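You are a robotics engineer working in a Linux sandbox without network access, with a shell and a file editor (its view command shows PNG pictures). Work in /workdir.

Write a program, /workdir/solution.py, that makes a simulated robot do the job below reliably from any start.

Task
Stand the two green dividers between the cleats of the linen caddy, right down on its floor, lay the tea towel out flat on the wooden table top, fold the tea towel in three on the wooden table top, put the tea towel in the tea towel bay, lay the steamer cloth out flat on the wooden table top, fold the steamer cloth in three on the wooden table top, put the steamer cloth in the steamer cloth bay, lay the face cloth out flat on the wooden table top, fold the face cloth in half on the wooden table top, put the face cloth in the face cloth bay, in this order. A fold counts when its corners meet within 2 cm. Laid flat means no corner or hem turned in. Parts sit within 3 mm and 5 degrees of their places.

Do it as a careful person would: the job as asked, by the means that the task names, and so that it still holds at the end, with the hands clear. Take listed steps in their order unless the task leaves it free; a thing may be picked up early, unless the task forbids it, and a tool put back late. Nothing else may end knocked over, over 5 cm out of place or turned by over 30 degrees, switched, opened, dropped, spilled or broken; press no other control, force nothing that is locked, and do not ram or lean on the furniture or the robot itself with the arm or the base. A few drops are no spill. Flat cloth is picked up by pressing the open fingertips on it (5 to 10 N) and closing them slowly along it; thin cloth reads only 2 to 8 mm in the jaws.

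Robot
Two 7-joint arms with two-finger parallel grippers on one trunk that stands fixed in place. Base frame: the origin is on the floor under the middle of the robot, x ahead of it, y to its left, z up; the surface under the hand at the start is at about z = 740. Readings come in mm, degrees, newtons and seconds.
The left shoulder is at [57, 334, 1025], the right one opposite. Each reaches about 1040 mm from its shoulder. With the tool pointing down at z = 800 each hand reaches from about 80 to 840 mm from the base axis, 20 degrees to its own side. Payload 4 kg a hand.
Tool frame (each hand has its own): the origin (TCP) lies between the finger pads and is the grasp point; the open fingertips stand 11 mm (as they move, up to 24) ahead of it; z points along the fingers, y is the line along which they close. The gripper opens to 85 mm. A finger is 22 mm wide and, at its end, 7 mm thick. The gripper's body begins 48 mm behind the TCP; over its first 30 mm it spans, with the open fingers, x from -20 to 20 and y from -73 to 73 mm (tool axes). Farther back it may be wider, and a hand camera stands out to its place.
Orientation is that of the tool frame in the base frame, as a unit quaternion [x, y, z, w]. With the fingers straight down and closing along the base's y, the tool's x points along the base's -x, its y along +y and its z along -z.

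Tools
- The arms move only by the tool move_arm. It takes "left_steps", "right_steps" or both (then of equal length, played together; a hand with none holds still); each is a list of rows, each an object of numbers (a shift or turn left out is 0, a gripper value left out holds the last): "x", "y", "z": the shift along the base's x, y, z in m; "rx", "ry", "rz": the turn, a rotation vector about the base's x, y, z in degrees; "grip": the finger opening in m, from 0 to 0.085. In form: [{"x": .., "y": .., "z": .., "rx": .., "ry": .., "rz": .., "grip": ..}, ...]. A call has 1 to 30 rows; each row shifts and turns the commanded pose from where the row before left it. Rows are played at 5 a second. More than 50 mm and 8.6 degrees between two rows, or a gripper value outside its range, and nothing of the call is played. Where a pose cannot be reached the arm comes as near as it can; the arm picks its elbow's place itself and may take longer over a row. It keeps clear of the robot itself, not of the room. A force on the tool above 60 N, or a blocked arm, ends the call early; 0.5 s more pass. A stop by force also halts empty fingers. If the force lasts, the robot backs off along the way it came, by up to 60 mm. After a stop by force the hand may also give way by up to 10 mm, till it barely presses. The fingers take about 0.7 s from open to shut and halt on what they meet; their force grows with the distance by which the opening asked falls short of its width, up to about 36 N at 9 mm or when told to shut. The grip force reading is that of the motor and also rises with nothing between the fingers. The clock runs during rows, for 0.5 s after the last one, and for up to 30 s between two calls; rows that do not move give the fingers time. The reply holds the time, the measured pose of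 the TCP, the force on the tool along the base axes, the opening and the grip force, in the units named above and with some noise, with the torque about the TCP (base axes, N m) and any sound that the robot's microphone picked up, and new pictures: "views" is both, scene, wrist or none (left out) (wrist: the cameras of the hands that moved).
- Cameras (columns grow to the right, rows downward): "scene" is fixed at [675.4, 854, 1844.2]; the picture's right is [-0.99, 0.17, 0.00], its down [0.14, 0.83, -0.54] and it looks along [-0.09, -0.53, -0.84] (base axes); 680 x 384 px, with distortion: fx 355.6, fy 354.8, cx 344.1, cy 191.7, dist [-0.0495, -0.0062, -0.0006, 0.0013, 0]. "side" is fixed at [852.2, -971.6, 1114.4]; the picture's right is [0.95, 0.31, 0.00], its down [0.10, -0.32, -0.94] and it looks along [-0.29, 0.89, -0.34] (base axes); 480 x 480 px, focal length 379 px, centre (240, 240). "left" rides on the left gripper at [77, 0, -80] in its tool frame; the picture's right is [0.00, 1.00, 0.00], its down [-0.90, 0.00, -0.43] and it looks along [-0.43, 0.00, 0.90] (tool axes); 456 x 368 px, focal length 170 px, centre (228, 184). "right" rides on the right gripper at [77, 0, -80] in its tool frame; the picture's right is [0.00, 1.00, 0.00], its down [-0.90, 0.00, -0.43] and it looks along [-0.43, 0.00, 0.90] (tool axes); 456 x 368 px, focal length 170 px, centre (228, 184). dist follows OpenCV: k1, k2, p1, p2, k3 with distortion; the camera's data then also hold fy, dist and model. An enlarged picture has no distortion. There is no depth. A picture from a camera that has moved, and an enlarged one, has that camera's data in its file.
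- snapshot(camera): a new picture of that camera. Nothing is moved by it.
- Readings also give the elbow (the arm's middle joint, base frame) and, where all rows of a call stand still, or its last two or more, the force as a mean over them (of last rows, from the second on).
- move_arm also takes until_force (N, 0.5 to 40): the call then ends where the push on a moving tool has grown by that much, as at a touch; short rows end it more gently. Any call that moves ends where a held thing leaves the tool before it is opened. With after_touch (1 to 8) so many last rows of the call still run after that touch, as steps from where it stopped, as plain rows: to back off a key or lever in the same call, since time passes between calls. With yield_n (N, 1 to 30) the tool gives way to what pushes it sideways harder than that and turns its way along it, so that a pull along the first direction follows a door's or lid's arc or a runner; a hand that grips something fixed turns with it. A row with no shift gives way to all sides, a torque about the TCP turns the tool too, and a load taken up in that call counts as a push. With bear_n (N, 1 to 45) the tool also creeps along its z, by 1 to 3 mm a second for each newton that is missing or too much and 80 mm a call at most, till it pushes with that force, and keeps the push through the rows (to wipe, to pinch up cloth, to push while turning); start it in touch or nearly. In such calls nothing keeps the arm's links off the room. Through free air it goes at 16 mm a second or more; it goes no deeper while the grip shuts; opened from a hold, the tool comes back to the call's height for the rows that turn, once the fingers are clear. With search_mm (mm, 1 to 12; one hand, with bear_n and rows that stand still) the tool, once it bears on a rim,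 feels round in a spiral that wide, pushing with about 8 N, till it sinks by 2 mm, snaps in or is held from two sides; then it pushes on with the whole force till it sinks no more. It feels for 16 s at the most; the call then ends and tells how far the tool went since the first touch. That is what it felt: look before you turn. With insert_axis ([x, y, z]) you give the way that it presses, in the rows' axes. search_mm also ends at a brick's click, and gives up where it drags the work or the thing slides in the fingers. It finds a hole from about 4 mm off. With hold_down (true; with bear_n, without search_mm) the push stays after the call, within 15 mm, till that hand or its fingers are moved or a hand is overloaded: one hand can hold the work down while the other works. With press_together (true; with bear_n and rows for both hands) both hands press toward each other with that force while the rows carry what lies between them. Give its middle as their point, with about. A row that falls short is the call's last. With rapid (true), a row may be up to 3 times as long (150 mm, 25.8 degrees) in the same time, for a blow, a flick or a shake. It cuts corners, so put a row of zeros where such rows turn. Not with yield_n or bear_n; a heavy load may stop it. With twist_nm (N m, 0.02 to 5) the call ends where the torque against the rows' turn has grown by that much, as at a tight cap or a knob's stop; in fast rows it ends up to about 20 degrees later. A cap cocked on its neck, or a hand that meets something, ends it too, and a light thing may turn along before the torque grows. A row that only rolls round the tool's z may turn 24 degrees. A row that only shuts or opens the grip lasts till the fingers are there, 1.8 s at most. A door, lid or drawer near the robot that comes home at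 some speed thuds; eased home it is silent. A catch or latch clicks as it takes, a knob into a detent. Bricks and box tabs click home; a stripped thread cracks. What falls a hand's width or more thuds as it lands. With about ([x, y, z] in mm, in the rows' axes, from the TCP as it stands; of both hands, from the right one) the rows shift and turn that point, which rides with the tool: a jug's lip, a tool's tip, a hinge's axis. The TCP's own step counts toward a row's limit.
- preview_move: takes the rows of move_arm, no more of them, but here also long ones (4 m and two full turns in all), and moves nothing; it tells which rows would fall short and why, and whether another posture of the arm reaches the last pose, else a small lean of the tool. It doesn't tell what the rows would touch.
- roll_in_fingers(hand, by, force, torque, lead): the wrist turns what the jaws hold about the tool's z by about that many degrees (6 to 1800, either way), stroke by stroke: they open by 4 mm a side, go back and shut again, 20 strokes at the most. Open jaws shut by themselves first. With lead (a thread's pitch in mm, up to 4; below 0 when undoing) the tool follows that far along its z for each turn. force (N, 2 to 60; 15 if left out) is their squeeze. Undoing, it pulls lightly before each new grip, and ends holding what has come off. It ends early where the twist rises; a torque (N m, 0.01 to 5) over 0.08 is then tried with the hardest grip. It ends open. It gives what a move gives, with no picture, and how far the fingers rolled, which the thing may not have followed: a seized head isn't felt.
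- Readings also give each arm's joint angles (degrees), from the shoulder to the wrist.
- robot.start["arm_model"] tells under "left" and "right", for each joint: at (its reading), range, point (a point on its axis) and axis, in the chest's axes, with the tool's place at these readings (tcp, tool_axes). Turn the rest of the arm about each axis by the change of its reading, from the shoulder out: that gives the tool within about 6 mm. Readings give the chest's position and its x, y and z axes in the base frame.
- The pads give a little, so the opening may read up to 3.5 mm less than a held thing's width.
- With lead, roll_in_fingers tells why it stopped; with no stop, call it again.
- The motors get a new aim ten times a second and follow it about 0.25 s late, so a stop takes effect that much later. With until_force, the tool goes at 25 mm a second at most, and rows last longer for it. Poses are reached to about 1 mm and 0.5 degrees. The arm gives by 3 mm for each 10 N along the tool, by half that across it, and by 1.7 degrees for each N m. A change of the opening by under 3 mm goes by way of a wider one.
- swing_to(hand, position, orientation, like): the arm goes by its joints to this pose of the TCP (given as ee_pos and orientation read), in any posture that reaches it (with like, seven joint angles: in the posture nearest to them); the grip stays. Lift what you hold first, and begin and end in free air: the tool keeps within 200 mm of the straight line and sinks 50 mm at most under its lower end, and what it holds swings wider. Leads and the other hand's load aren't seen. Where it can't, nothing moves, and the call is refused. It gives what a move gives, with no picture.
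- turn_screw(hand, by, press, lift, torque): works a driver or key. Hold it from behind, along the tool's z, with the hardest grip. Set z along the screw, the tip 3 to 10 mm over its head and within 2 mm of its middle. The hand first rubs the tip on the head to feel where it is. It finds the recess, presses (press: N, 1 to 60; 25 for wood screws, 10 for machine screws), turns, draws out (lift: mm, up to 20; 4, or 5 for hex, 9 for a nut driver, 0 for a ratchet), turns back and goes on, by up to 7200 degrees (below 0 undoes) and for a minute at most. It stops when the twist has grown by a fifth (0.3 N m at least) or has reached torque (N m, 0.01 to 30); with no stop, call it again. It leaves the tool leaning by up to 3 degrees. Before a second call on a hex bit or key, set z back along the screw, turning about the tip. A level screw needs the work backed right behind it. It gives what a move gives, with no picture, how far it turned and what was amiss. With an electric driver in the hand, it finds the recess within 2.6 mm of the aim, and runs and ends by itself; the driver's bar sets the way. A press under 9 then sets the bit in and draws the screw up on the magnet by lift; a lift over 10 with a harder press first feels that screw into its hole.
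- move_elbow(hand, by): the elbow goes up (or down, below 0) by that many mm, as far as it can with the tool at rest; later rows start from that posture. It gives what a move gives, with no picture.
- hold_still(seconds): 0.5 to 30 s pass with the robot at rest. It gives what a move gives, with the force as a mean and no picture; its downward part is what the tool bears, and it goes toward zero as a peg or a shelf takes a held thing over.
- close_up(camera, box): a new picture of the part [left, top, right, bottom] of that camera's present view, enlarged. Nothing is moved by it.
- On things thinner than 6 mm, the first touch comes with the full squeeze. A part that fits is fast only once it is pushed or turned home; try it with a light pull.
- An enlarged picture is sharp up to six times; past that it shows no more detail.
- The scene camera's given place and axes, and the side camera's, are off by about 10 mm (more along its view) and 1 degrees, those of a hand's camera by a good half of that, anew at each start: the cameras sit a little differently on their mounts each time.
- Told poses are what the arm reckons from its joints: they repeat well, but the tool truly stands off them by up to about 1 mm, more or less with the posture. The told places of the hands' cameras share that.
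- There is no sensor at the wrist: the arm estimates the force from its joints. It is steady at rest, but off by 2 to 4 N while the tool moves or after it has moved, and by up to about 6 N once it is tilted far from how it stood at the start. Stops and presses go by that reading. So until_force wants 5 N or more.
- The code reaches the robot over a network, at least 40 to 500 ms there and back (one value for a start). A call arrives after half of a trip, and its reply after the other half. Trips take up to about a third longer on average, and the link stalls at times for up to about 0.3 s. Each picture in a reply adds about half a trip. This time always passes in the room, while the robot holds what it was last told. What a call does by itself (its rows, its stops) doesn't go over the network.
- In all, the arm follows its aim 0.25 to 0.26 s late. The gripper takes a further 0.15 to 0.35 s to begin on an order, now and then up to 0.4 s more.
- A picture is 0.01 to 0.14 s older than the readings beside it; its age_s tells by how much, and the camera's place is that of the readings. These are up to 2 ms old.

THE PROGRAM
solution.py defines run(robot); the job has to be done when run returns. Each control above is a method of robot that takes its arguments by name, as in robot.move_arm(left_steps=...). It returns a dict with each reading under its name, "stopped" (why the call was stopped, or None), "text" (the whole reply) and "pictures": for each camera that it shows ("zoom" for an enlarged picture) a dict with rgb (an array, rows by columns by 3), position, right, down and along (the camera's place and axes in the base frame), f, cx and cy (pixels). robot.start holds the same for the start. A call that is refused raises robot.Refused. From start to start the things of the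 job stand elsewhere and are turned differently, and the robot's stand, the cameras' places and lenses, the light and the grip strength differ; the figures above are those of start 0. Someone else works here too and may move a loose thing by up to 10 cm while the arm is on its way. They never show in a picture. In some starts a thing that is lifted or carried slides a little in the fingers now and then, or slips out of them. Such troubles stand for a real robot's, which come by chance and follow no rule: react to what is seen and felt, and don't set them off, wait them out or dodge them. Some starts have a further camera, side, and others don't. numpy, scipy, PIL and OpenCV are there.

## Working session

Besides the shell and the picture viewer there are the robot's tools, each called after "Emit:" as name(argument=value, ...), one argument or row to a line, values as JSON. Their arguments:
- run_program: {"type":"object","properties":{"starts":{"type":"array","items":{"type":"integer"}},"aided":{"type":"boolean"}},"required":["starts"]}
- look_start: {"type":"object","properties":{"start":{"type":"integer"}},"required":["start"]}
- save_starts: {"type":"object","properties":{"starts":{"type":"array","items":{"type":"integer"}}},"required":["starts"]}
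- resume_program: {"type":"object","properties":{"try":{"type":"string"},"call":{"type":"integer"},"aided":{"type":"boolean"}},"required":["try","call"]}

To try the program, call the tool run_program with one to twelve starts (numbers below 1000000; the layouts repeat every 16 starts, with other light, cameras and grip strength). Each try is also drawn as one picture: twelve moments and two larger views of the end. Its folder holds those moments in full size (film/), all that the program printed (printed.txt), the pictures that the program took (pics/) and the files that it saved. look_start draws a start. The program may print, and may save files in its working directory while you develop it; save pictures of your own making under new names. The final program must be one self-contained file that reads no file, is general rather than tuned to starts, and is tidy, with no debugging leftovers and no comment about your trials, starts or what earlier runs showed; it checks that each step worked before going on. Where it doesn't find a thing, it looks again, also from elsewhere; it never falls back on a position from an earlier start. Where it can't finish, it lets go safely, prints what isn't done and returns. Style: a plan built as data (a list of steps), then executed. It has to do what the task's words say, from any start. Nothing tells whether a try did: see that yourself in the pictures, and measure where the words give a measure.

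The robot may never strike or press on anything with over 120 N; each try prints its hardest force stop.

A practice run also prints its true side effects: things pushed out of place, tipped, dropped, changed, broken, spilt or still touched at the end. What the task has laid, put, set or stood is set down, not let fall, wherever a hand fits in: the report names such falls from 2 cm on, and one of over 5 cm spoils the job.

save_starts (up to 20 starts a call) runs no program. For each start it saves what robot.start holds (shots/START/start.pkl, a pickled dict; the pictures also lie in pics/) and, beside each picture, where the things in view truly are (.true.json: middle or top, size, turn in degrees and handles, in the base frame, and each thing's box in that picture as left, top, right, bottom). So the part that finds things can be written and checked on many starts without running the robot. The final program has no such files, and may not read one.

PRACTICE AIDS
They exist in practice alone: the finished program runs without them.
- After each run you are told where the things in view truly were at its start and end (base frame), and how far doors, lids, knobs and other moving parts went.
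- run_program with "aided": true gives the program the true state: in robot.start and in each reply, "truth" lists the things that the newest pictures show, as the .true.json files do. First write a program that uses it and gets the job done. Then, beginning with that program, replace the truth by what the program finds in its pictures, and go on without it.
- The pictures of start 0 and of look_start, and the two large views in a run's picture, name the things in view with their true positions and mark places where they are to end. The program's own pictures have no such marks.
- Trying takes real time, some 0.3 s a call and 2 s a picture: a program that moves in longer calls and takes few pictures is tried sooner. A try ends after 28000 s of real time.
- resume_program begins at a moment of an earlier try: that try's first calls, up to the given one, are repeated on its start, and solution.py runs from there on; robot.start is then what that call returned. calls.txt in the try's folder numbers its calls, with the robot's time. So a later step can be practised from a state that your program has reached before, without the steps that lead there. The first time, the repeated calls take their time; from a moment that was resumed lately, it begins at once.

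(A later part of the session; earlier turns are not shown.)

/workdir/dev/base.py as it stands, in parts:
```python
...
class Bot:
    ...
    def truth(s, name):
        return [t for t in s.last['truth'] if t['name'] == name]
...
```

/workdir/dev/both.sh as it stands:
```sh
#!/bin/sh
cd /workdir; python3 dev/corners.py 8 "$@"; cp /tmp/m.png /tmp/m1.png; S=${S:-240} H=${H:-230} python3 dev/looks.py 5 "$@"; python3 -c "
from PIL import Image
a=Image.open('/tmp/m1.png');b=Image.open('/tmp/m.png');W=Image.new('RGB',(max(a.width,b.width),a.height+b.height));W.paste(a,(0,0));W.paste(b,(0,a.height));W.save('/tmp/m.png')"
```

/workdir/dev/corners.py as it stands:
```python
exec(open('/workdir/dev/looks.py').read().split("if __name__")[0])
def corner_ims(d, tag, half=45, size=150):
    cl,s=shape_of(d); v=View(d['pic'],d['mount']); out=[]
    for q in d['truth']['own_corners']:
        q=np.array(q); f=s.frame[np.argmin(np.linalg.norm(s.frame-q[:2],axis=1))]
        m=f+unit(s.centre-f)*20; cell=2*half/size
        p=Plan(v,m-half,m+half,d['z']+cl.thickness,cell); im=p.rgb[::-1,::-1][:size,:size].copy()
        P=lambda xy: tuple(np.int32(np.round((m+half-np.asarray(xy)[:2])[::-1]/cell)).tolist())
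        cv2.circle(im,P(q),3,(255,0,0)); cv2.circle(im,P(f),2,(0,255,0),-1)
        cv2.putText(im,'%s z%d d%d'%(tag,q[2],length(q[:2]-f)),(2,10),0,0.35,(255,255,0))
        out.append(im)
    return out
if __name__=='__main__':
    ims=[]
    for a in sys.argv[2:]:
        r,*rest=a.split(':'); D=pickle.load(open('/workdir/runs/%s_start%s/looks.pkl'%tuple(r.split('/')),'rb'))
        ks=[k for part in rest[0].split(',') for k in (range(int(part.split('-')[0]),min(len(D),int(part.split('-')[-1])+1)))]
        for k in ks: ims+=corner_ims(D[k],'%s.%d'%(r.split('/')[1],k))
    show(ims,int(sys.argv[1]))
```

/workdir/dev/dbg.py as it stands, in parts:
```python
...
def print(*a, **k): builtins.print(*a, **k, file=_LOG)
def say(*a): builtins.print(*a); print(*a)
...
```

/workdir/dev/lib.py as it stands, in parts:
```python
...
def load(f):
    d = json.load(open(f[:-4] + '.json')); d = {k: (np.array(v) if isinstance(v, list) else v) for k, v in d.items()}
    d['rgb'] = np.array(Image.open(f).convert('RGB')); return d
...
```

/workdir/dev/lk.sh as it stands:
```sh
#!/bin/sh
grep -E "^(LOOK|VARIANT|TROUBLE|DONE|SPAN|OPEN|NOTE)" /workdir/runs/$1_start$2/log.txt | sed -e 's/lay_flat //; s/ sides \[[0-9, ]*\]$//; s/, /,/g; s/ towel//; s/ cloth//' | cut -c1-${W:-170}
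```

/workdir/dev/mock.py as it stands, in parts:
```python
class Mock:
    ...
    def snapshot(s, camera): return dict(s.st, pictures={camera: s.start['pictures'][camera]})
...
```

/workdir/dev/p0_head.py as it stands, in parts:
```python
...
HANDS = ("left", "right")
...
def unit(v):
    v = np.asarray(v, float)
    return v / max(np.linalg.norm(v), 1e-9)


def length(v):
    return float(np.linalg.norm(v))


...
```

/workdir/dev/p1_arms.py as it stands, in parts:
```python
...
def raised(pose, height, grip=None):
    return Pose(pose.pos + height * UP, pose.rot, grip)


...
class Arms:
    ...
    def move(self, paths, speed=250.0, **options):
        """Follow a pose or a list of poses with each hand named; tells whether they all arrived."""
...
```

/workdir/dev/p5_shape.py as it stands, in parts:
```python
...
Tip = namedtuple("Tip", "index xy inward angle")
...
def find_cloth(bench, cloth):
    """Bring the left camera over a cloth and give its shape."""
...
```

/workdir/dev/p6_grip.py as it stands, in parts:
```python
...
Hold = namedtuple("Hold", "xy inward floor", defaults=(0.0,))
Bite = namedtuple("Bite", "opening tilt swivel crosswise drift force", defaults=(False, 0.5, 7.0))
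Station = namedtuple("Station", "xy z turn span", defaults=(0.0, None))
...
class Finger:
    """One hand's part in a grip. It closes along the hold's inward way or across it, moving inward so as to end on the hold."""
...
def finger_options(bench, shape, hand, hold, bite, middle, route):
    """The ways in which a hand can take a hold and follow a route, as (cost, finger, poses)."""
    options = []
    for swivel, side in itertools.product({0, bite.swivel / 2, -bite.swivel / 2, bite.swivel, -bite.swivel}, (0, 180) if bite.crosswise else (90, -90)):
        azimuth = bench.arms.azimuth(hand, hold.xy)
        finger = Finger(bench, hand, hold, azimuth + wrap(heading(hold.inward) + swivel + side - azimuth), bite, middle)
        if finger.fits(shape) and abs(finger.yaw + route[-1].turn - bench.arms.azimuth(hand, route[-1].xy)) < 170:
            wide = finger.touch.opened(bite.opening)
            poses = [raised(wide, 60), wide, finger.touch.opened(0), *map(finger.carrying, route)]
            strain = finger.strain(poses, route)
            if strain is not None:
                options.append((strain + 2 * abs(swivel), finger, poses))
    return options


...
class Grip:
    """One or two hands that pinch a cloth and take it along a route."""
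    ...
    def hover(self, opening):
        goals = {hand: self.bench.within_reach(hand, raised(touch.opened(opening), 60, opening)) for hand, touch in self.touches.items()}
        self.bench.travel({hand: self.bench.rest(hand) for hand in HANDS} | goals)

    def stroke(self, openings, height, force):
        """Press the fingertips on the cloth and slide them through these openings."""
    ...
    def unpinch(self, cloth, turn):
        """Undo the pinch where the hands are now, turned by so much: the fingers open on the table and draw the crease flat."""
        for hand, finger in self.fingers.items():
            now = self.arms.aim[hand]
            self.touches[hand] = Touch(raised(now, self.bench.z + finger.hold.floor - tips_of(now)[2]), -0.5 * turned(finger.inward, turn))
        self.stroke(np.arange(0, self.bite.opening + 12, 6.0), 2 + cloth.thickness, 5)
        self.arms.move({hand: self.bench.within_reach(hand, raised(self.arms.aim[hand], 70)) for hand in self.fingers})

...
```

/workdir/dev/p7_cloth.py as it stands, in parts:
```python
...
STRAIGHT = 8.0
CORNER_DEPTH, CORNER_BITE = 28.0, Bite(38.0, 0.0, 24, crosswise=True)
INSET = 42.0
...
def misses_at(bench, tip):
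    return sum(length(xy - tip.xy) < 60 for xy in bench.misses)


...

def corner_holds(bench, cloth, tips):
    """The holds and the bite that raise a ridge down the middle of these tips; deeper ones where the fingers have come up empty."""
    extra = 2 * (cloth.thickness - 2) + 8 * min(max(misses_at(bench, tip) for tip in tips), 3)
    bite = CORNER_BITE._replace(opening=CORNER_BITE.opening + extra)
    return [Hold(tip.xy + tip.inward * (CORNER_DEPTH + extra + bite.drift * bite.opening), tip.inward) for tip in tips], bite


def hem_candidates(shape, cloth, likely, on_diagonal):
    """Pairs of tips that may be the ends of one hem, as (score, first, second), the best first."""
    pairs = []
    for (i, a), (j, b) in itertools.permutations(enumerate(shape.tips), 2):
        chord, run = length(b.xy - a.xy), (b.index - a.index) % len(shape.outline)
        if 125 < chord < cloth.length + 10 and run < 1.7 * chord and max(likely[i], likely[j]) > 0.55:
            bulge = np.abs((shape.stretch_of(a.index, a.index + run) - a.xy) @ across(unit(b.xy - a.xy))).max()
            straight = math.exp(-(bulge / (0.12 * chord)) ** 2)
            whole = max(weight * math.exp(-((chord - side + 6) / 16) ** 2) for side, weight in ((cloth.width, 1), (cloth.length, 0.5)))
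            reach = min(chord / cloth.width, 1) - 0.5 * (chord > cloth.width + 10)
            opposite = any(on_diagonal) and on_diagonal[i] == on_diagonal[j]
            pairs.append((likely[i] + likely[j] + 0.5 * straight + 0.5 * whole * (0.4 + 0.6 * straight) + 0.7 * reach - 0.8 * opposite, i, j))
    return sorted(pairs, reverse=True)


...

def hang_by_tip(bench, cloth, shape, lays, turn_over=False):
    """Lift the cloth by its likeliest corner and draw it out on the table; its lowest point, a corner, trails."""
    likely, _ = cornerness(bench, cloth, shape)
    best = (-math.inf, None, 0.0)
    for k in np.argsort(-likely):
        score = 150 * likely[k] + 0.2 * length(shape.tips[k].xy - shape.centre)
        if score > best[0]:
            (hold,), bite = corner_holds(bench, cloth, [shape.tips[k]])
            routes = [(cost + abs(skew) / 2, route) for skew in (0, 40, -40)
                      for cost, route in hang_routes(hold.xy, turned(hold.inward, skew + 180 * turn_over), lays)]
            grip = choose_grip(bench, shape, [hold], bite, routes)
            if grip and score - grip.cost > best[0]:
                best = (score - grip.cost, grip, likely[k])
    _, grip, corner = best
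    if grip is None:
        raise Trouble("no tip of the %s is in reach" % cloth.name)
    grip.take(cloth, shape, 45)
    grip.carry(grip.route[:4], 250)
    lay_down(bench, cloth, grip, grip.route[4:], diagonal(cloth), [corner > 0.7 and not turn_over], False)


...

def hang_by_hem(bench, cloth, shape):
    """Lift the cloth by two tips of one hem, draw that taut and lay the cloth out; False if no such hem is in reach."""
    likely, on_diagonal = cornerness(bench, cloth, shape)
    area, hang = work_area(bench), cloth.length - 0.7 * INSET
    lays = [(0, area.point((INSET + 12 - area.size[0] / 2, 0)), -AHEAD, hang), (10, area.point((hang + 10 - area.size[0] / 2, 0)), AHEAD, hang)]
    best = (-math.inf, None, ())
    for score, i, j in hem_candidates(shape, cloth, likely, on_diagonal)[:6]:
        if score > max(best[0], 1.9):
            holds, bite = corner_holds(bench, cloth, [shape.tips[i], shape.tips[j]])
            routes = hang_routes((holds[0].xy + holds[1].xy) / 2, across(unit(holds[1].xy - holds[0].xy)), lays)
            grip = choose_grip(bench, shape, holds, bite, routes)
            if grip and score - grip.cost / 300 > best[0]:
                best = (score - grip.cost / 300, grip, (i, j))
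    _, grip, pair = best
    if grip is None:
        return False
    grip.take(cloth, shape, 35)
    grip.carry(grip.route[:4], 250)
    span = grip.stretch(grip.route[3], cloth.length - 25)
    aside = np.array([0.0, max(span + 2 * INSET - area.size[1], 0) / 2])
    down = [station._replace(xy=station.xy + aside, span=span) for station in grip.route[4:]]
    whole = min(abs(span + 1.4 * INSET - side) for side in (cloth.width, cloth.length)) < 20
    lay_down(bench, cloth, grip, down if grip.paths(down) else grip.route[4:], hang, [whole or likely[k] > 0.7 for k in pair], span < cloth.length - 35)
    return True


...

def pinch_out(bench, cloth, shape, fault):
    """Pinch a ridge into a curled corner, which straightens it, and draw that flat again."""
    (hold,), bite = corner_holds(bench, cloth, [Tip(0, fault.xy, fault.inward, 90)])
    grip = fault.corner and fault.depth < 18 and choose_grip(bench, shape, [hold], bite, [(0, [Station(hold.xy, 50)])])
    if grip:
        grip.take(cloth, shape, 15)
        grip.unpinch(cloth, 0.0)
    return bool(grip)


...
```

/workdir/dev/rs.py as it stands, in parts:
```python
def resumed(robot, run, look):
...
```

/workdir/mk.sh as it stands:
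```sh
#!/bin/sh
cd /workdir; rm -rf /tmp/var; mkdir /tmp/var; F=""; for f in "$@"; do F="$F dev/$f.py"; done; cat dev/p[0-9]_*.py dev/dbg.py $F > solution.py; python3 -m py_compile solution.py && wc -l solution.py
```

View /tmp/m.png

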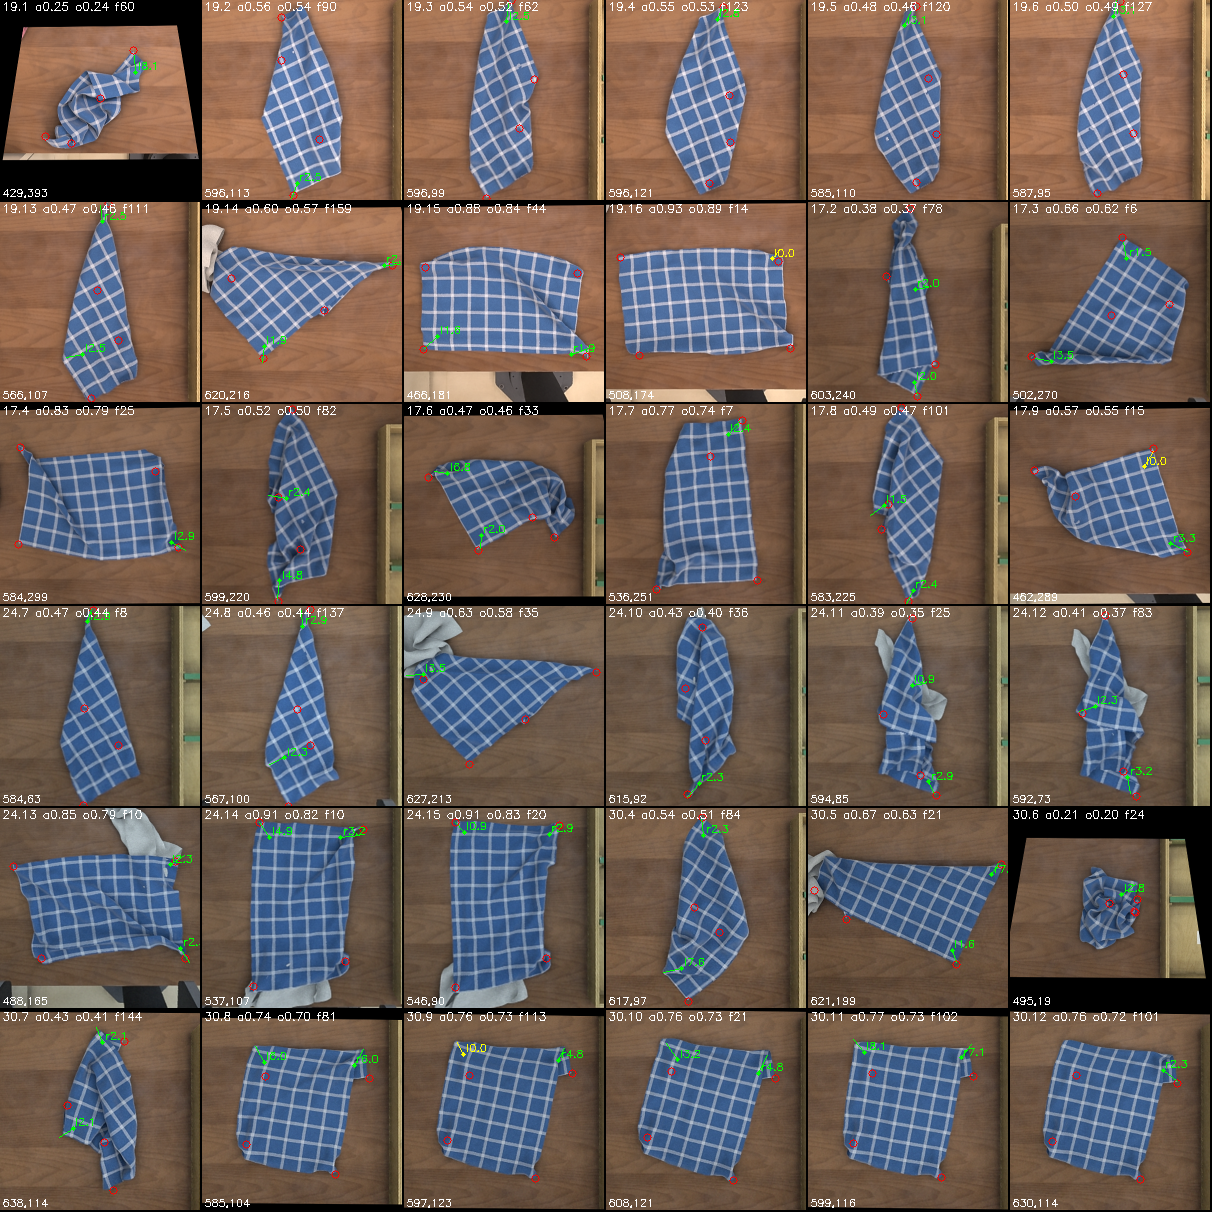

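```bash
cd /workdir && python3 - <<'EOF'
import pickle,glob,collections
c=collections.defaultdict(list)
for f in glob.glob('/workdir/runs/023_start*/looks.pkl'):
    for d in pickle.load(open(f,'rb')):
        if d['acts'] and d.get('op') in('hang_by_tip','hang_by_hem','pinch_out','fold'):
            c[(d['op']=='fold',)+d['bite'][4:]]+=[o<0.5 for o in d['acts'][0][2]]
for k,v in c.items(): print(k,sum(v),len(v))
p='/workdir/dev/p7_cloth.py'; s=open(p).read()
a=s.index("def corner_holds"); b=s.index("def hem_candidates")
s=s[:a]+'''def corner_holds(bench, cloth, tips):
    """The holds and the bite that raise a ridge across these tips; deeper ones where the fingers have come up empty."""
    extra = 2 * (cloth.thickness - 2) + 8 * min(max(misses_at(bench, tip) for tip in tips), 3)
    bite = CORNER_BITE._replace(opening=CORNER_BITE.opening + extra)
    return [Hold(tip.xy + tip.inward * (CORNER_DEPTH + bite.opening), tip.inward) for tip in tips], bite


'''+s[b:]
s=s.replace("CORNER_DEPTH, CORNER_BITE = 28.0, Bite(38.0, 0.0, 24, crosswise=True)","CORNER_DEPTH, CORNER_BITE = 14.0, Bite(32.0, 1.0, 36)")
s=s.replace('''    (hold,), bite = corner_holds(bench, cloth, [Tip(0, fault.xy, fault.inward, 90)])
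''','''    hold, bite = Hold(fault.xy + 47 * fault.inward, fault.inward), Bite(38.0, 0.0, 12, crosswise=True)
''')
open(p,'w').write(s)
p='/workdir/dev/p6_grip.py'; s=open(p).read()
s=s.replace("strain + 2 * abs(swivel)","strain + 0.8 * abs(swivel)")
open(p,'w').write(s)
EOF
cat > dev/x8.py <<'EOF'
_cand = hem_candidates
def hem_candidates(shape, cloth, likely, diag):
    T = np.array(B.robot.truth[cloth.name][0]['own_corners'])[:, :2]
    ks = [int(np.argmin([length(t.xy - T[k]) for t in shape.tips])) for k in PAIR]
    return [(3, i, j) for s, i, j in _cand(shape, cloth, likely * 0 + 0.9, diag) if {i, j} == set(ks)]
@guarded
def run(robot):
    global B, PAIR, CORNER_DEPTH, CORNER_BITE
    B, cloth = resumed(robot, '018/18', 5)
    for PAIR, CORNER_DEPTH, CORNER_BITE in (((0, 1), 14., Bite(32., 1., 36)), ((0, 1), 14., Bite(32., 1., 36)), ((0, 1), 20., Bite(30., 0.5, 36)), ((2, 3), 20., Bite(30., 0.5, 36))):
        shape = find_cloth(B, cloth)
        try: print('NOTE', hang_by_hem(B, cloth, shape))
        except Trouble as e: print('NOTE', e)
    find_cloth(B, cloth)
EOF
./mk.sh r2 rs x8
```

```text
(False, 0.5, 7.0, 28.0) 1 72
(False, 0.0, 7.0, 28.0) 2 83
(False, 0.25, 9.0, 33.0) 2 77
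(False, 0.25, 9.0, 26.0) 4 74
(True, 0.5, 7.0, 28.0) 0 6
(True, 0.5, 7.0, 26.0) 1 6
1592 solution.py
```

Emit:
resume_program(
  try="018_start18",
  call=143,
  aided=true,
)

```text
start 18: the program ran to its end; ended at 355 s after 59 calls; force stops 0; side effects: none; picture: runs/024_start18/film.png
truly, at the start (base frame, mm): caddy divider middle [420.0, 173.0, 761.0], turned 34.0 degrees; caddy divider middle [408.0, 49.0, 761.0], turned 4.0 degrees; tea towel middle [320.0, 447.0, 756.0], its own corners [[240.0, 563.0, 764.0], [222.0, 504.0, 741.0], [462.0, 391.0, 741.0], [444.0, 418.0, 741.0]], 27% lying open; wooden table top top [551.0, 250.0, 740.0], turned -90.0 degrees; tea towel bay top [334.0, -160.0, 746.0], turned -90.0 degrees; steamer cloth middle [622.0, 489.0, 755.0], its own corners [[607.0, 542.0, 741.0], [587.0, 440.0, 748.0], [626.0, 411.0, 748.0], [686.0, 595.0, 741.0]], 32% lying open; steamer cloth bay top [488.0, -160.0, 746.0], turned -90.0 degrees; face cloth middle [654.0, 217.0, 760.0], its own corners [[580.0, 281.0, 743.0], [602.0, 180.0, 743.0], [777.0, 137.0, 743.0], [698.0, 306.0, 744.0]], 34% lying open; face cloth bay top [638.0, -160.0, 746.0], turned -90.0 degrees; linen caddy middle [484.0, -160.0, 762.0], turned -90.0 degrees
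truly, at the end (base frame, mm): caddy divider middle [546.0, -161.0, 767.0], turned 90.0 degrees; caddy divider middle [416.0, -160.0, 767.0], turned 90.0 degrees; tea towel middle [554.0, 209.0, 742.0], its own corners [[751.0, 329.0, 743.0], [740.0, 86.0, 741.0], [355.0, 94.0, 741.0], [380.0, 333.0, 750.0]], 96% lying open; wooden table top top [551.0, 250.0, 740.0], turned -90.0 degrees; tea towel bay top [327.0, -160.0, 746.0], turned -90.0 degrees; steamer cloth middle [627.0, 488.0, 754.0], its own corners [[607.0, 542.0, 741.0], [588.0, 440.0, 748.0], [661.0, 399.0, 741.0], [686.0, 596.0, 741.0]], 34% lying open; steamer cloth bay top [481.0, -160.0, 746.0], turned -90.0 degrees; face cloth middle [460.0, 742.0, 752.0], its own corners [[595.0, 700.0, 743.0], [421.0, 791.0, 743.0], [308.0, 766.0, 743.0], [451.0, 652.0, 744.0]], 42% lying open; face cloth bay top [631.0, -160.0, 746.0], turned -90.0 degrees; linen caddy middle [477.0, -160.0, 762.0], turned -90.0 degrees; orange t-shirt middle [355.0, -544.0, 777.0], its own corners (two of the hem, then the upper outer ends) [[285.0, -546.0, 747.0], [346.0, -547.0, 746.0], [385.0, -641.0, 746.0], [298.0, -466.0, 751.0]], the middle of its top edge [440.0, -543.0, 748.0], 19% lying open; washing basket middle [453.0, -555.0, 777.0], turned -90.0 degrees; orange t-shirt middle [557.0, -563.0, 778.0], its own corners (two of the hem, then the upper outer ends) [[541.0, -606.0, 746.0], [544.0, -540.0, 746.0], [540.0, -473.0, 746.0], [596.0, -621.0, 746.0]], the middle of its top edge [561.0, -526.0, 793.0], 18% lying open
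```

```bash
cd /workdir && dev/lk.sh 024 18; dev/both.sh 024/18:0-5
```

```text
LOOK 0  tea area 1.03 sides [387. 255. 384. 254.] fault 13 [[718,316,744],[719,69,741],[341,63,742],[342,301,747]] open 0.98 top 754
OPEN hang_by_hem [5.0,0.0] 
NOTE the fingers missed the tea
LOOK 1  tea area 1.01 sides [373. 255. 387. 251.] fault 13 [[737,326,741],[726,82,741],[357,76,744],[361,315,747]] open 0.97 top 752
OPEN hang_by_hem [2.3,0.0] 
NOTE the fingers missed the tea
LOOK 2  tea area 1.01 sides [372. 256. 386. 253.] fault 13 [[759,331,741],[741,86,741],[372,95,744],[382,334,747]] open 0.96 top 752
OPEN hang_by_hem [2.3,1.3] 
NOTE the fingers missed the tea
LOOK 3  tea area 1.02 sides [379. 254. 387. 253.] fault 12 [[766,338,742],[750,95,741],[374,100,743],[389,339,747]] open 0.97 top 752
OPEN hang_by_hem [2.3,0.0] 
NOTE the fingers missed the tea
LOOK 4  tea area 1.02 sides [386. 251. 381. 257.] fault 8 [[751,329,743],[740,86,741],[355,94,741],[380,333,750]] open 0.96 top 751
```

View /tmp/m.png

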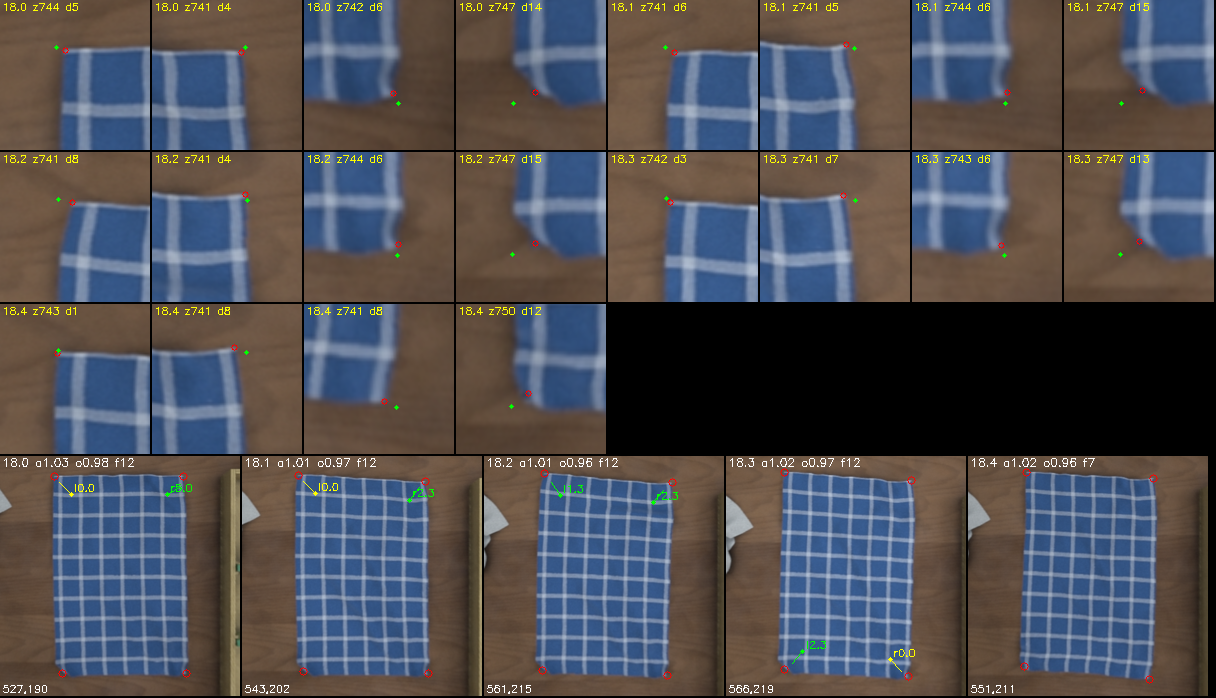

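```bash
cd /workdir && cat > dev/x8.py <<'EOF'
has_moved = lambda *a: False
@guarded
def run(robot):
    B, cloth = resumed(robot, '018/18', 5)
    shape = find_cloth(B, cloth); Finger.fits = lambda s, sh: s.touch is not None
    out = []
    for skip, opening, tilt, force in [(12, 44, 0, 7), (12, 44, 0, 10), (12, 32, 0, 10), (12, 56, 0, 8), (12, 44, -1, 10), (12, 44, 1.5, 10), (12, 38, 0, 14)] * 2:
        B.robot.snapshot(camera='scene')
        T = np.array(B.robot.truth[cloth.name][0]['own_corners'])[:, :2]
        fingers = []
        for hand, k in (('left', 0), ('right', 2)):
            inward = unit(unit(T[k - 1] - T[k]) + unit(T[k + 1] - T[k]))
            hold = Hold(T[k] + inward * (skip + opening - 2), inward)
            fingers.append(min(finger_options(B, shape, hand, hold, Bite(float(opening), tilt, 12, False, 0.5, force), hold.xy, [Station(hold.xy, 50)]), key=lambda o: o[0])[1])
        g = Grip(B, fingers, [Station(T[0], 50)], 0)
        g.hover(g.bite.opening)
        g.stroke([*np.arange(opening, 3.9, -5.0), 0.0, 0.0, 0.0], 5, force)
        B.arms.move({h: raised(B.arms.aim[h], 12, 0.0) for h in HANDS}, 60)
        say((skip, opening, tilt, force), [B.arms.opening(h) for h in HANDS])
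        g.unpinch(cloth, 0.)
    find_cloth(B, cloth)
EOF
./mk.sh r2 rs x8
```

```text
1599 solution.py
```

Emit:
resume_program(
  try="018_start18",
  call=143,
  aided=true,
)

```text
start 18: the program ran to its end; ended at 486 s after 147 calls; force stops 0; side effects: none; picture: runs/025_start18/film.png
truly, at the start (base frame, mm): caddy divider middle [420.0, 173.0, 761.0], turned 34.0 degrees; caddy divider middle [408.0, 49.0, 761.0], turned 4.0 degrees; tea towel middle [320.0, 447.0, 756.0], its own corners [[240.0, 563.0, 764.0], [222.0, 504.0, 741.0], [462.0, 391.0, 741.0], [444.0, 418.0, 741.0]], 27% lying open; wooden table top top [551.0, 250.0, 740.0], turned -90.0 degrees; tea towel bay top [334.0, -160.0, 746.0], turned -90.0 degrees; steamer cloth middle [622.0, 489.0, 755.0], its own corners [[607.0, 542.0, 741.0], [587.0, 440.0, 748.0], [626.0, 411.0, 748.0], [686.0, 595.0, 741.0]], 32% lying open; steamer cloth bay top [488.0, -160.0, 746.0], turned -90.0 degrees; face cloth middle [654.0, 217.0, 760.0], its own corners [[580.0, 281.0, 743.0], [602.0, 180.0, 743.0], [777.0, 137.0, 743.0], [698.0, 306.0, 744.0]], 34% lying open; face cloth bay top [638.0, -160.0, 746.0], turned -90.0 degrees; linen caddy middle [484.0, -160.0, 762.0], turned -90.0 degrees
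truly, at the end (base frame, mm): caddy divider middle [546.0, -161.0, 767.0], turned 90.0 degrees; caddy divider middle [416.0, -160.0, 767.0], turned 90.0 degrees; tea towel middle [513.0, 169.0, 742.0], its own corners [[703.0, 291.0, 741.0], [703.0, 60.0, 741.0], [333.0, 28.0, 742.0], [329.0, 270.0, 748.0]], 94% lying open; wooden table top top [551.0, 250.0, 740.0], turned -90.0 degrees; tea towel bay top [327.0, -160.0, 746.0], turned -90.0 degrees; steamer cloth middle [627.0, 488.0, 754.0], its own corners [[607.0, 542.0, 741.0], [588.0, 440.0, 748.0], [661.0, 399.0, 741.0], [686.0, 596.0, 741.0]], 34% lying open; steamer cloth bay top [481.0, -160.0, 746.0], turned -90.0 degrees; face cloth middle [460.0, 742.0, 752.0], its own corners [[595.0, 700.0, 743.0], [421.0, 791.0, 743.0], [308.0, 766.0, 743.0], [451.0, 652.0, 744.0]], 42% lying open; face cloth bay top [631.0, -160.0, 746.0], turned -90.0 degrees; linen caddy middle [477.0, -160.0, 762.0], turned -90.0 degrees; orange t-shirt middle [355.0, -544.0, 777.0], its own corners (two of the hem, then the upper outer ends) [[285.0, -546.0, 747.0], [346.0, -547.0, 746.0], [385.0, -641.0, 746.0], [298.0, -466.0, 751.0]], the middle of its top edge [440.0, -543.0, 748.0], 19% lying open; washing basket middle [453.0, -555.0, 777.0], turned -90.0 degrees; orange t-shirt middle [557.0, -563.0, 778.0], its own corners (two of the hem, then the upper outer ends) [[541.0, -606.0, 746.0], [544.0, -540.0, 746.0], [540.0, -473.0, 746.0], [596.0, -621.0, 746.0]], the middle of its top edge [561.0, -526.0, 793.0], 18% lying open
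(12, 44, 0, 7) [2.3, 2.0]
(12, 44, 0, 10) [2.3, 2.3]
(12, 32, 0, 10) [0.0, 0.0]
(12, 56, 0, 8) [7.3, 2.3]
(12, 44, -1, 10) [2.6, 2.3]
(12, 44, 1.5, 10) [2.3, 2.0]
(12, 38, 0, 14) [2.3, 2.3]
(12, 44, 0, 7) [2.3, 2.3]
(12, 44, 0, 10) [2.3, 2.3]
(12, 32, 0, 10) [2.0, 0.0]
(12, 56, 0, 8) [2.3, 2.3]
(12, 44, -1, 10) [2.6, 2.0]
(12, 44, 1.5, 10) [2.6, 2.3]
(12, 38, 0, 14) [3.3, 2.0]
```

```bash
cd /workdir && ls && ls dev && wc -l dev/p[0-9]_*.py && cat mk.sh && cat dev/p0_head.py dev/p1_arms.py
```

```text
__pycache__
dev
dump.py
mk.sh
pics
runs
shots
solution.py
start0
base.py
both.sh
corners.py
dbg.py
e1.py
e2.py
e3.py
e4.py
e5.py
e6.py
e7.py
e8.py
lib.py
lk.sh
looks.py
mock.py
mont.py
old_p5_cloth.py
p0_head.py
p1_arms.py
p2_view.py
p3_bench.py
p4_dividers.py
p5_shape.py
p6_grip.py
p7_cloth.py
p8_plan.py
r1.py
r2.py
rs.py
seq.py
v1.py
x5.py
x7.py
x8.py
   58 dev/p0_head.py
  189 dev/p1_arms.py
  178 dev/p2_view.py
  205 dev/p3_bench.py
  130 dev/p4_dividers.py
  144 dev/p5_shape.py
  176 dev/p6_grip.py
  334 dev/p7_cloth.py
   38 dev/p8_plan.py
 1452 total
#!/bin/sh
cd /workdir; rm -rf /tmp/var; mkdir /tmp/var; F=""; for f in "$@"; do F="$F dev/$f.py"; done; cat dev/p[0-9]_*.py dev/dbg.py $F > solution.py; python3 -m py_compile solution.py && wc -l solution.py
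"""Fit the dividers into the linen caddy, then flatten, fold and stow three cloths."""
import itertools
import math
from collections import Counter, namedtuple
from functools import cached_property

import cv2
import numpy as np
from scipy.ndimage import gaussian_filter1d, minimum_filter1d
from scipy.optimize import least_squares
from scipy.spatial.transform import Rotation

HANDS = ("left", "right")
UP = np.array([0.0, 0.0, 1.0])


class Trouble(Exception):
    """A step did not work out as planned."""


class Undone(Trouble):
    """A cloth is no longer flat or folded, so its steps start over."""


def unit(v):
    v = np.asarray(v, float)
    return v / max(np.linalg.norm(v), 1e-9)


def length(v):
    return float(np.linalg.norm(v))


def across(v):
    """The plane vector v turned a quarter to the left."""
    return np.array([-v[1], v[0]])


def at(xy, z):
    return np.array([xy[0], xy[1], z], float)


def heading(v):
    return math.degrees(math.atan2(v[1], v[0]))


def bearing(degrees):
    return np.array([math.cos(math.radians(degrees)), math.sin(math.radians(degrees))])


def turned(v, degrees):
    cos, sin = bearing(degrees)
    return cos * v + sin * across(v)


def wrap(degrees, period=360.0):
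    return (degrees + period / 2) % period - period / 2


# ---------------------------------------------------------------- arms

Pose = namedtuple("Pose", "pos rot grip", defaults=(None, None, None))

WRIST_TO_TCP = 309.5
UPPER_ARM, FOREARM, ARM_RADIUS = 421.0, 314.5, 60.0
TIP = 24.0
HAND_BALLS = np.array([(0, 20, -2, 20), (0, -20, -2, 20), (0, 34, -55, 32), (0, -34, -55, 32), (0, 0, -120, 50), (82, 0, -85, 30),
                       (60, 0, -185, 36), (-55, 0, -125, 30), (0, 0, -200, 50), (0, 0, -255, 50)], float)


def tool(yaw=0.0, pitch=0.0, roll=0.0):
    """Fingers down, camera on the side that yaw points to; pitch swings the fingertips to that side, roll to the left."""
    return Rotation.from_euler("ZYX", [yaw, -pitch, 180.0 + roll], degrees=True)


def yaw_of(pose):
    return heading(pose.rot.apply([0, -1, 0])) - 90


def tips_of(pose):
    return pose.pos + TIP * pose.rot.apply(UP)


def raised(pose, height, grip=None):
    return Pose(pose.pos + height * UP, pose.rot, grip)


def pivoted(pose, point, axis, degrees):
    """The pose turned about an axis through a point."""
    turn = Rotation.from_rotvec(degrees * np.asarray(axis), degrees=True)
    return Pose(point + turn.apply(pose.pos - point), turn * pose.rot, pose.grip)


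def shifted(pose, shift):
    return pose._replace(pos=pose.pos + shift)


def between(start, end, share):
    turn = (end.rot * start.rot.inv()).as_rotvec()
    return Pose(start.pos + share * (end.pos - start.pos), Rotation.from_rotvec(share * turn) * start.rot)


def balls(pose):
    """Centres of the balls that enclose a hand."""
    return pose.pos + pose.rot.apply(HAND_BALLS[:, :3])


class Arms:
    """Moves both arms through absolute poses and knows what they can reach."""

    def __init__(self, robot):
        self.robot = robot
        self.state = dict(robot.start)
        self.model = robot.start["arm_model"]
        self.chest = np.array(robot.start["chest position"], float)
        self.shoulder = {h: self.chest + self.model[h]["point"][1] for h in HANDS}
        self.aim = {h: self.measured(h) for h in HANDS}
        self.grip = {h: self.opening(h) for h in HANDS}

    def measured(self, hand):
        return Pose(np.array(self.state[hand + "_ee_pos"], float), Rotation.from_quat(self.state[hand + "_orientation"]))

    def opening(self, hand):
        return self.state[hand + "_opening"]

    def holds(self, hand):
        return self.grip[hand] == 0 and self.opening(hand) > 0.5

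    def force(self, hand):
        return np.array(self.state[hand + "_force"], float)

    def azimuth(self, hand, place):
        return heading(place[:2] - self.shoulder[hand][:2])

    def limb(self, hand, pose):
        """The places of the elbow, held up, and of the wrist."""
        span = pose.pos - WRIST_TO_TCP * pose.rot.apply(UP) - self.shoulder[hand]
        along = (UPPER_ARM ** 2 - FOREARM ** 2 + span @ span) / (2 * length(span))
        upward = unit(UP - unit(span)[2] * unit(span))
        elbow = along * unit(span) + math.sqrt(max(UPPER_ARM ** 2 - along ** 2, 0)) * upward
        return self.shoulder[hand] + elbow, self.shoulder[hand] + span

    def slack(self, hand, pose):
        """Room left before the pose is out of reach with the elbow up, in mm or degrees; below 0 if it is."""
        (camera_side, _, fingers), (elbow, wrist) = pose.rot.as_matrix().T, self.limb(hand, pose)
        reach = length(wrist - self.shoulder[hand])
        sideways = at(across(bearing(self.azimuth(hand, wrist))), 0)
        wrist_bend = math.degrees(math.acos(np.clip(unit(wrist - elbow) @ fingers, -1, 1)))
        twist = math.degrees(math.atan2(camera_side @ sideways, camera_side @ np.cross(fingers, sideways)))
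        return min(715 - reach, reach - 265, 108 - wrist_bend, 155 - abs(twist))

    def gap(self, poses):
        """The room between the two arms with their hands in these poses."""
        bodies = []
        for hand, pose in poses.items():
            elbow, wrist = self.limb(hand, pose)
            links = np.r_[np.linspace(wrist, elbow, 6), np.linspace(elbow, self.shoulder[hand], 7)[1:4]]
            bodies.append((np.r_[balls(pose), links], np.r_[HAND_BALLS[:, 3], np.full(len(links), ARM_RADIUS)]))
        (one, radii), (other, other_radii) = bodies
        return float((np.linalg.norm(one[:, None] - other, axis=-1) - radii[:, None] - other_radii).min())

    def path_gap(self, paths):
        """The least room between the arms while both hands run through their poses in step."""
        legs = zip(*map(itertools.pairwise, paths.values()))
        return min(self.gap({hand: between(*ends, share) for hand, ends in zip(paths, leg)}) for leg in legs for share in (1 / 3, 2 / 3, 1))

    def forward(self, hand, joints):
        """Tool pose and Jacobian for joint angles in degrees."""
        model = self.model[hand]
        rot, shift, axes, points = np.eye(3), np.zeros(3), [], []
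        for axis, point, turn in zip(np.array(model["axis"]), np.array(model["point"]), np.radians(joints - model["at"])):
            axes.append(rot @ axis)
            points.append(rot @ point + shift)
            step = Rotation.from_rotvec(unit(axis) * turn).as_matrix()
            rot, shift = rot @ step, shift + rot @ (point - step @ point)
        tcp = rot @ model["tcp"] + shift
        jacobian = np.vstack([np.cross(axes, tcp - points).T / 300, np.transpose(axes)])
        return Pose(tcp + self.chest, Rotation.from_matrix(rot @ np.transpose(model["tool_axes"]))), jacobian

    def posture(self, hand, pose):
        """Joint angles that reach the pose with the elbow straight up."""
        joints = np.array([-heading(pose.pos - self.shoulder[hand]), 25, 0, 85, 0, 60, 0], float)
        if self.model[hand]["axis"][0][2] > 0:
            joints[0] *= -1
        free = [0, 1, 3, 4, 5, 6]
        for _ in range(60):
            now, jacobian = self.forward(hand, joints)
            error = np.r_[(pose.pos - now.pos) / 300, (pose.rot * now.rot.inv()).as_rotvec()]
            if length(error) < 1e-3:
                break
            j = jacobian[:, free]
            joints[free] += np.clip(np.degrees(j.T @ np.linalg.solve(j @ j.T + 0.003 * np.eye(6), error)), -15, 15)
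        return wrap(joints)

    def swing(self, hand, pose):
        """Go to the pose by the joints, ending with the elbow up."""
        self.state.update(self.robot.swing_to(hand=hand, position=pose.pos.tolist(), orientation=pose.rot.as_quat().tolist(),
                                              like=self.posture(hand, pose).tolist()))
        self.aim[hand] = self.measured(hand)

    def rows(self, paths, speed, rapid):
        """Rows that take the hands through their waypoints in step; leaves aim at the ends."""
        shift_limit, turn_limit = (149.0, 25.0) if rapid else (49.5, 8.4)
        rows = {h: [] for h in paths}
        for leg in itertools.zip_longest(*paths.values(), fillvalue=Pose()):
            changes = {}
            for hand, goal in zip(paths, leg):
                start = self.aim[hand]
                end = Pose(start.pos if goal.pos is None else goal.pos, start.rot if goal.rot is None else goal.rot)
                changes[hand] = (end.pos - start.pos, (end.rot * start.rot.inv()).as_rotvec(degrees=True), goal.grip)
                self.aim[hand] = end
            count = max(1, *(math.ceil(max(length(shift) / min(speed / 5, shift_limit), length(turn) / turn_limit) - 1e-6)
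                             for shift, turn, _ in changes.values()))
            for hand, (shift, turn, grip) in changes.items():
                row = dict(zip(("x", "y", "z", "rx", "ry", "rz"), (np.r_[shift / 1000, turn] / count).tolist()))
                if grip is not None:
                    row["grip"], self.grip[hand] = grip / 1000, grip
                rows[hand] += [row] * count
        return rows

    def move(self, paths, speed=250.0, **options):
        """Follow a pose or a list of poses with each hand named; tells whether they all arrived."""
        paths = {h: [p] if isinstance(p, Pose) else list(p) for h, p in paths.items()}
        rapid = speed > 250
        if rapid:
            options["rapid"] = True
        rows = self.rows(paths, speed, rapid)
        for first in range(0, max(map(len, rows.values())), 30):
            reply = self.robot.move_arm(**{h + "_steps": r[first:first + 30] for h, r in rows.items()}, **options)
            self.state.update(reply)
            if reply["stopped"] or "out of reach" in reply["text"]:
                break
        astray = any(length(self.measured(hand).pos - self.aim[hand].pos) > 20 for hand in paths) and "bear_n" not in options
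        self.aim.update({hand: self.measured(hand) for hand in paths})
        return not (reply["stopped"] or "out of reach" in reply["text"] or astray)

    def go(self, paths, speed=250.0):
        """A move that has to arrive."""
        if not self.move(paths, speed):
            raise Trouble("the arm did not get there: %s" % (self.state["stopped"] or "out of reach"))

    def settle(self, hand, pose):
        """Close in on a pose as exactly as the arm allows."""
        for _ in range(3):
            self.go({hand: [pose, Pose()]}, 100)
            if length(self.aim[hand].pos - pose.pos) < 0.7:
                break
```

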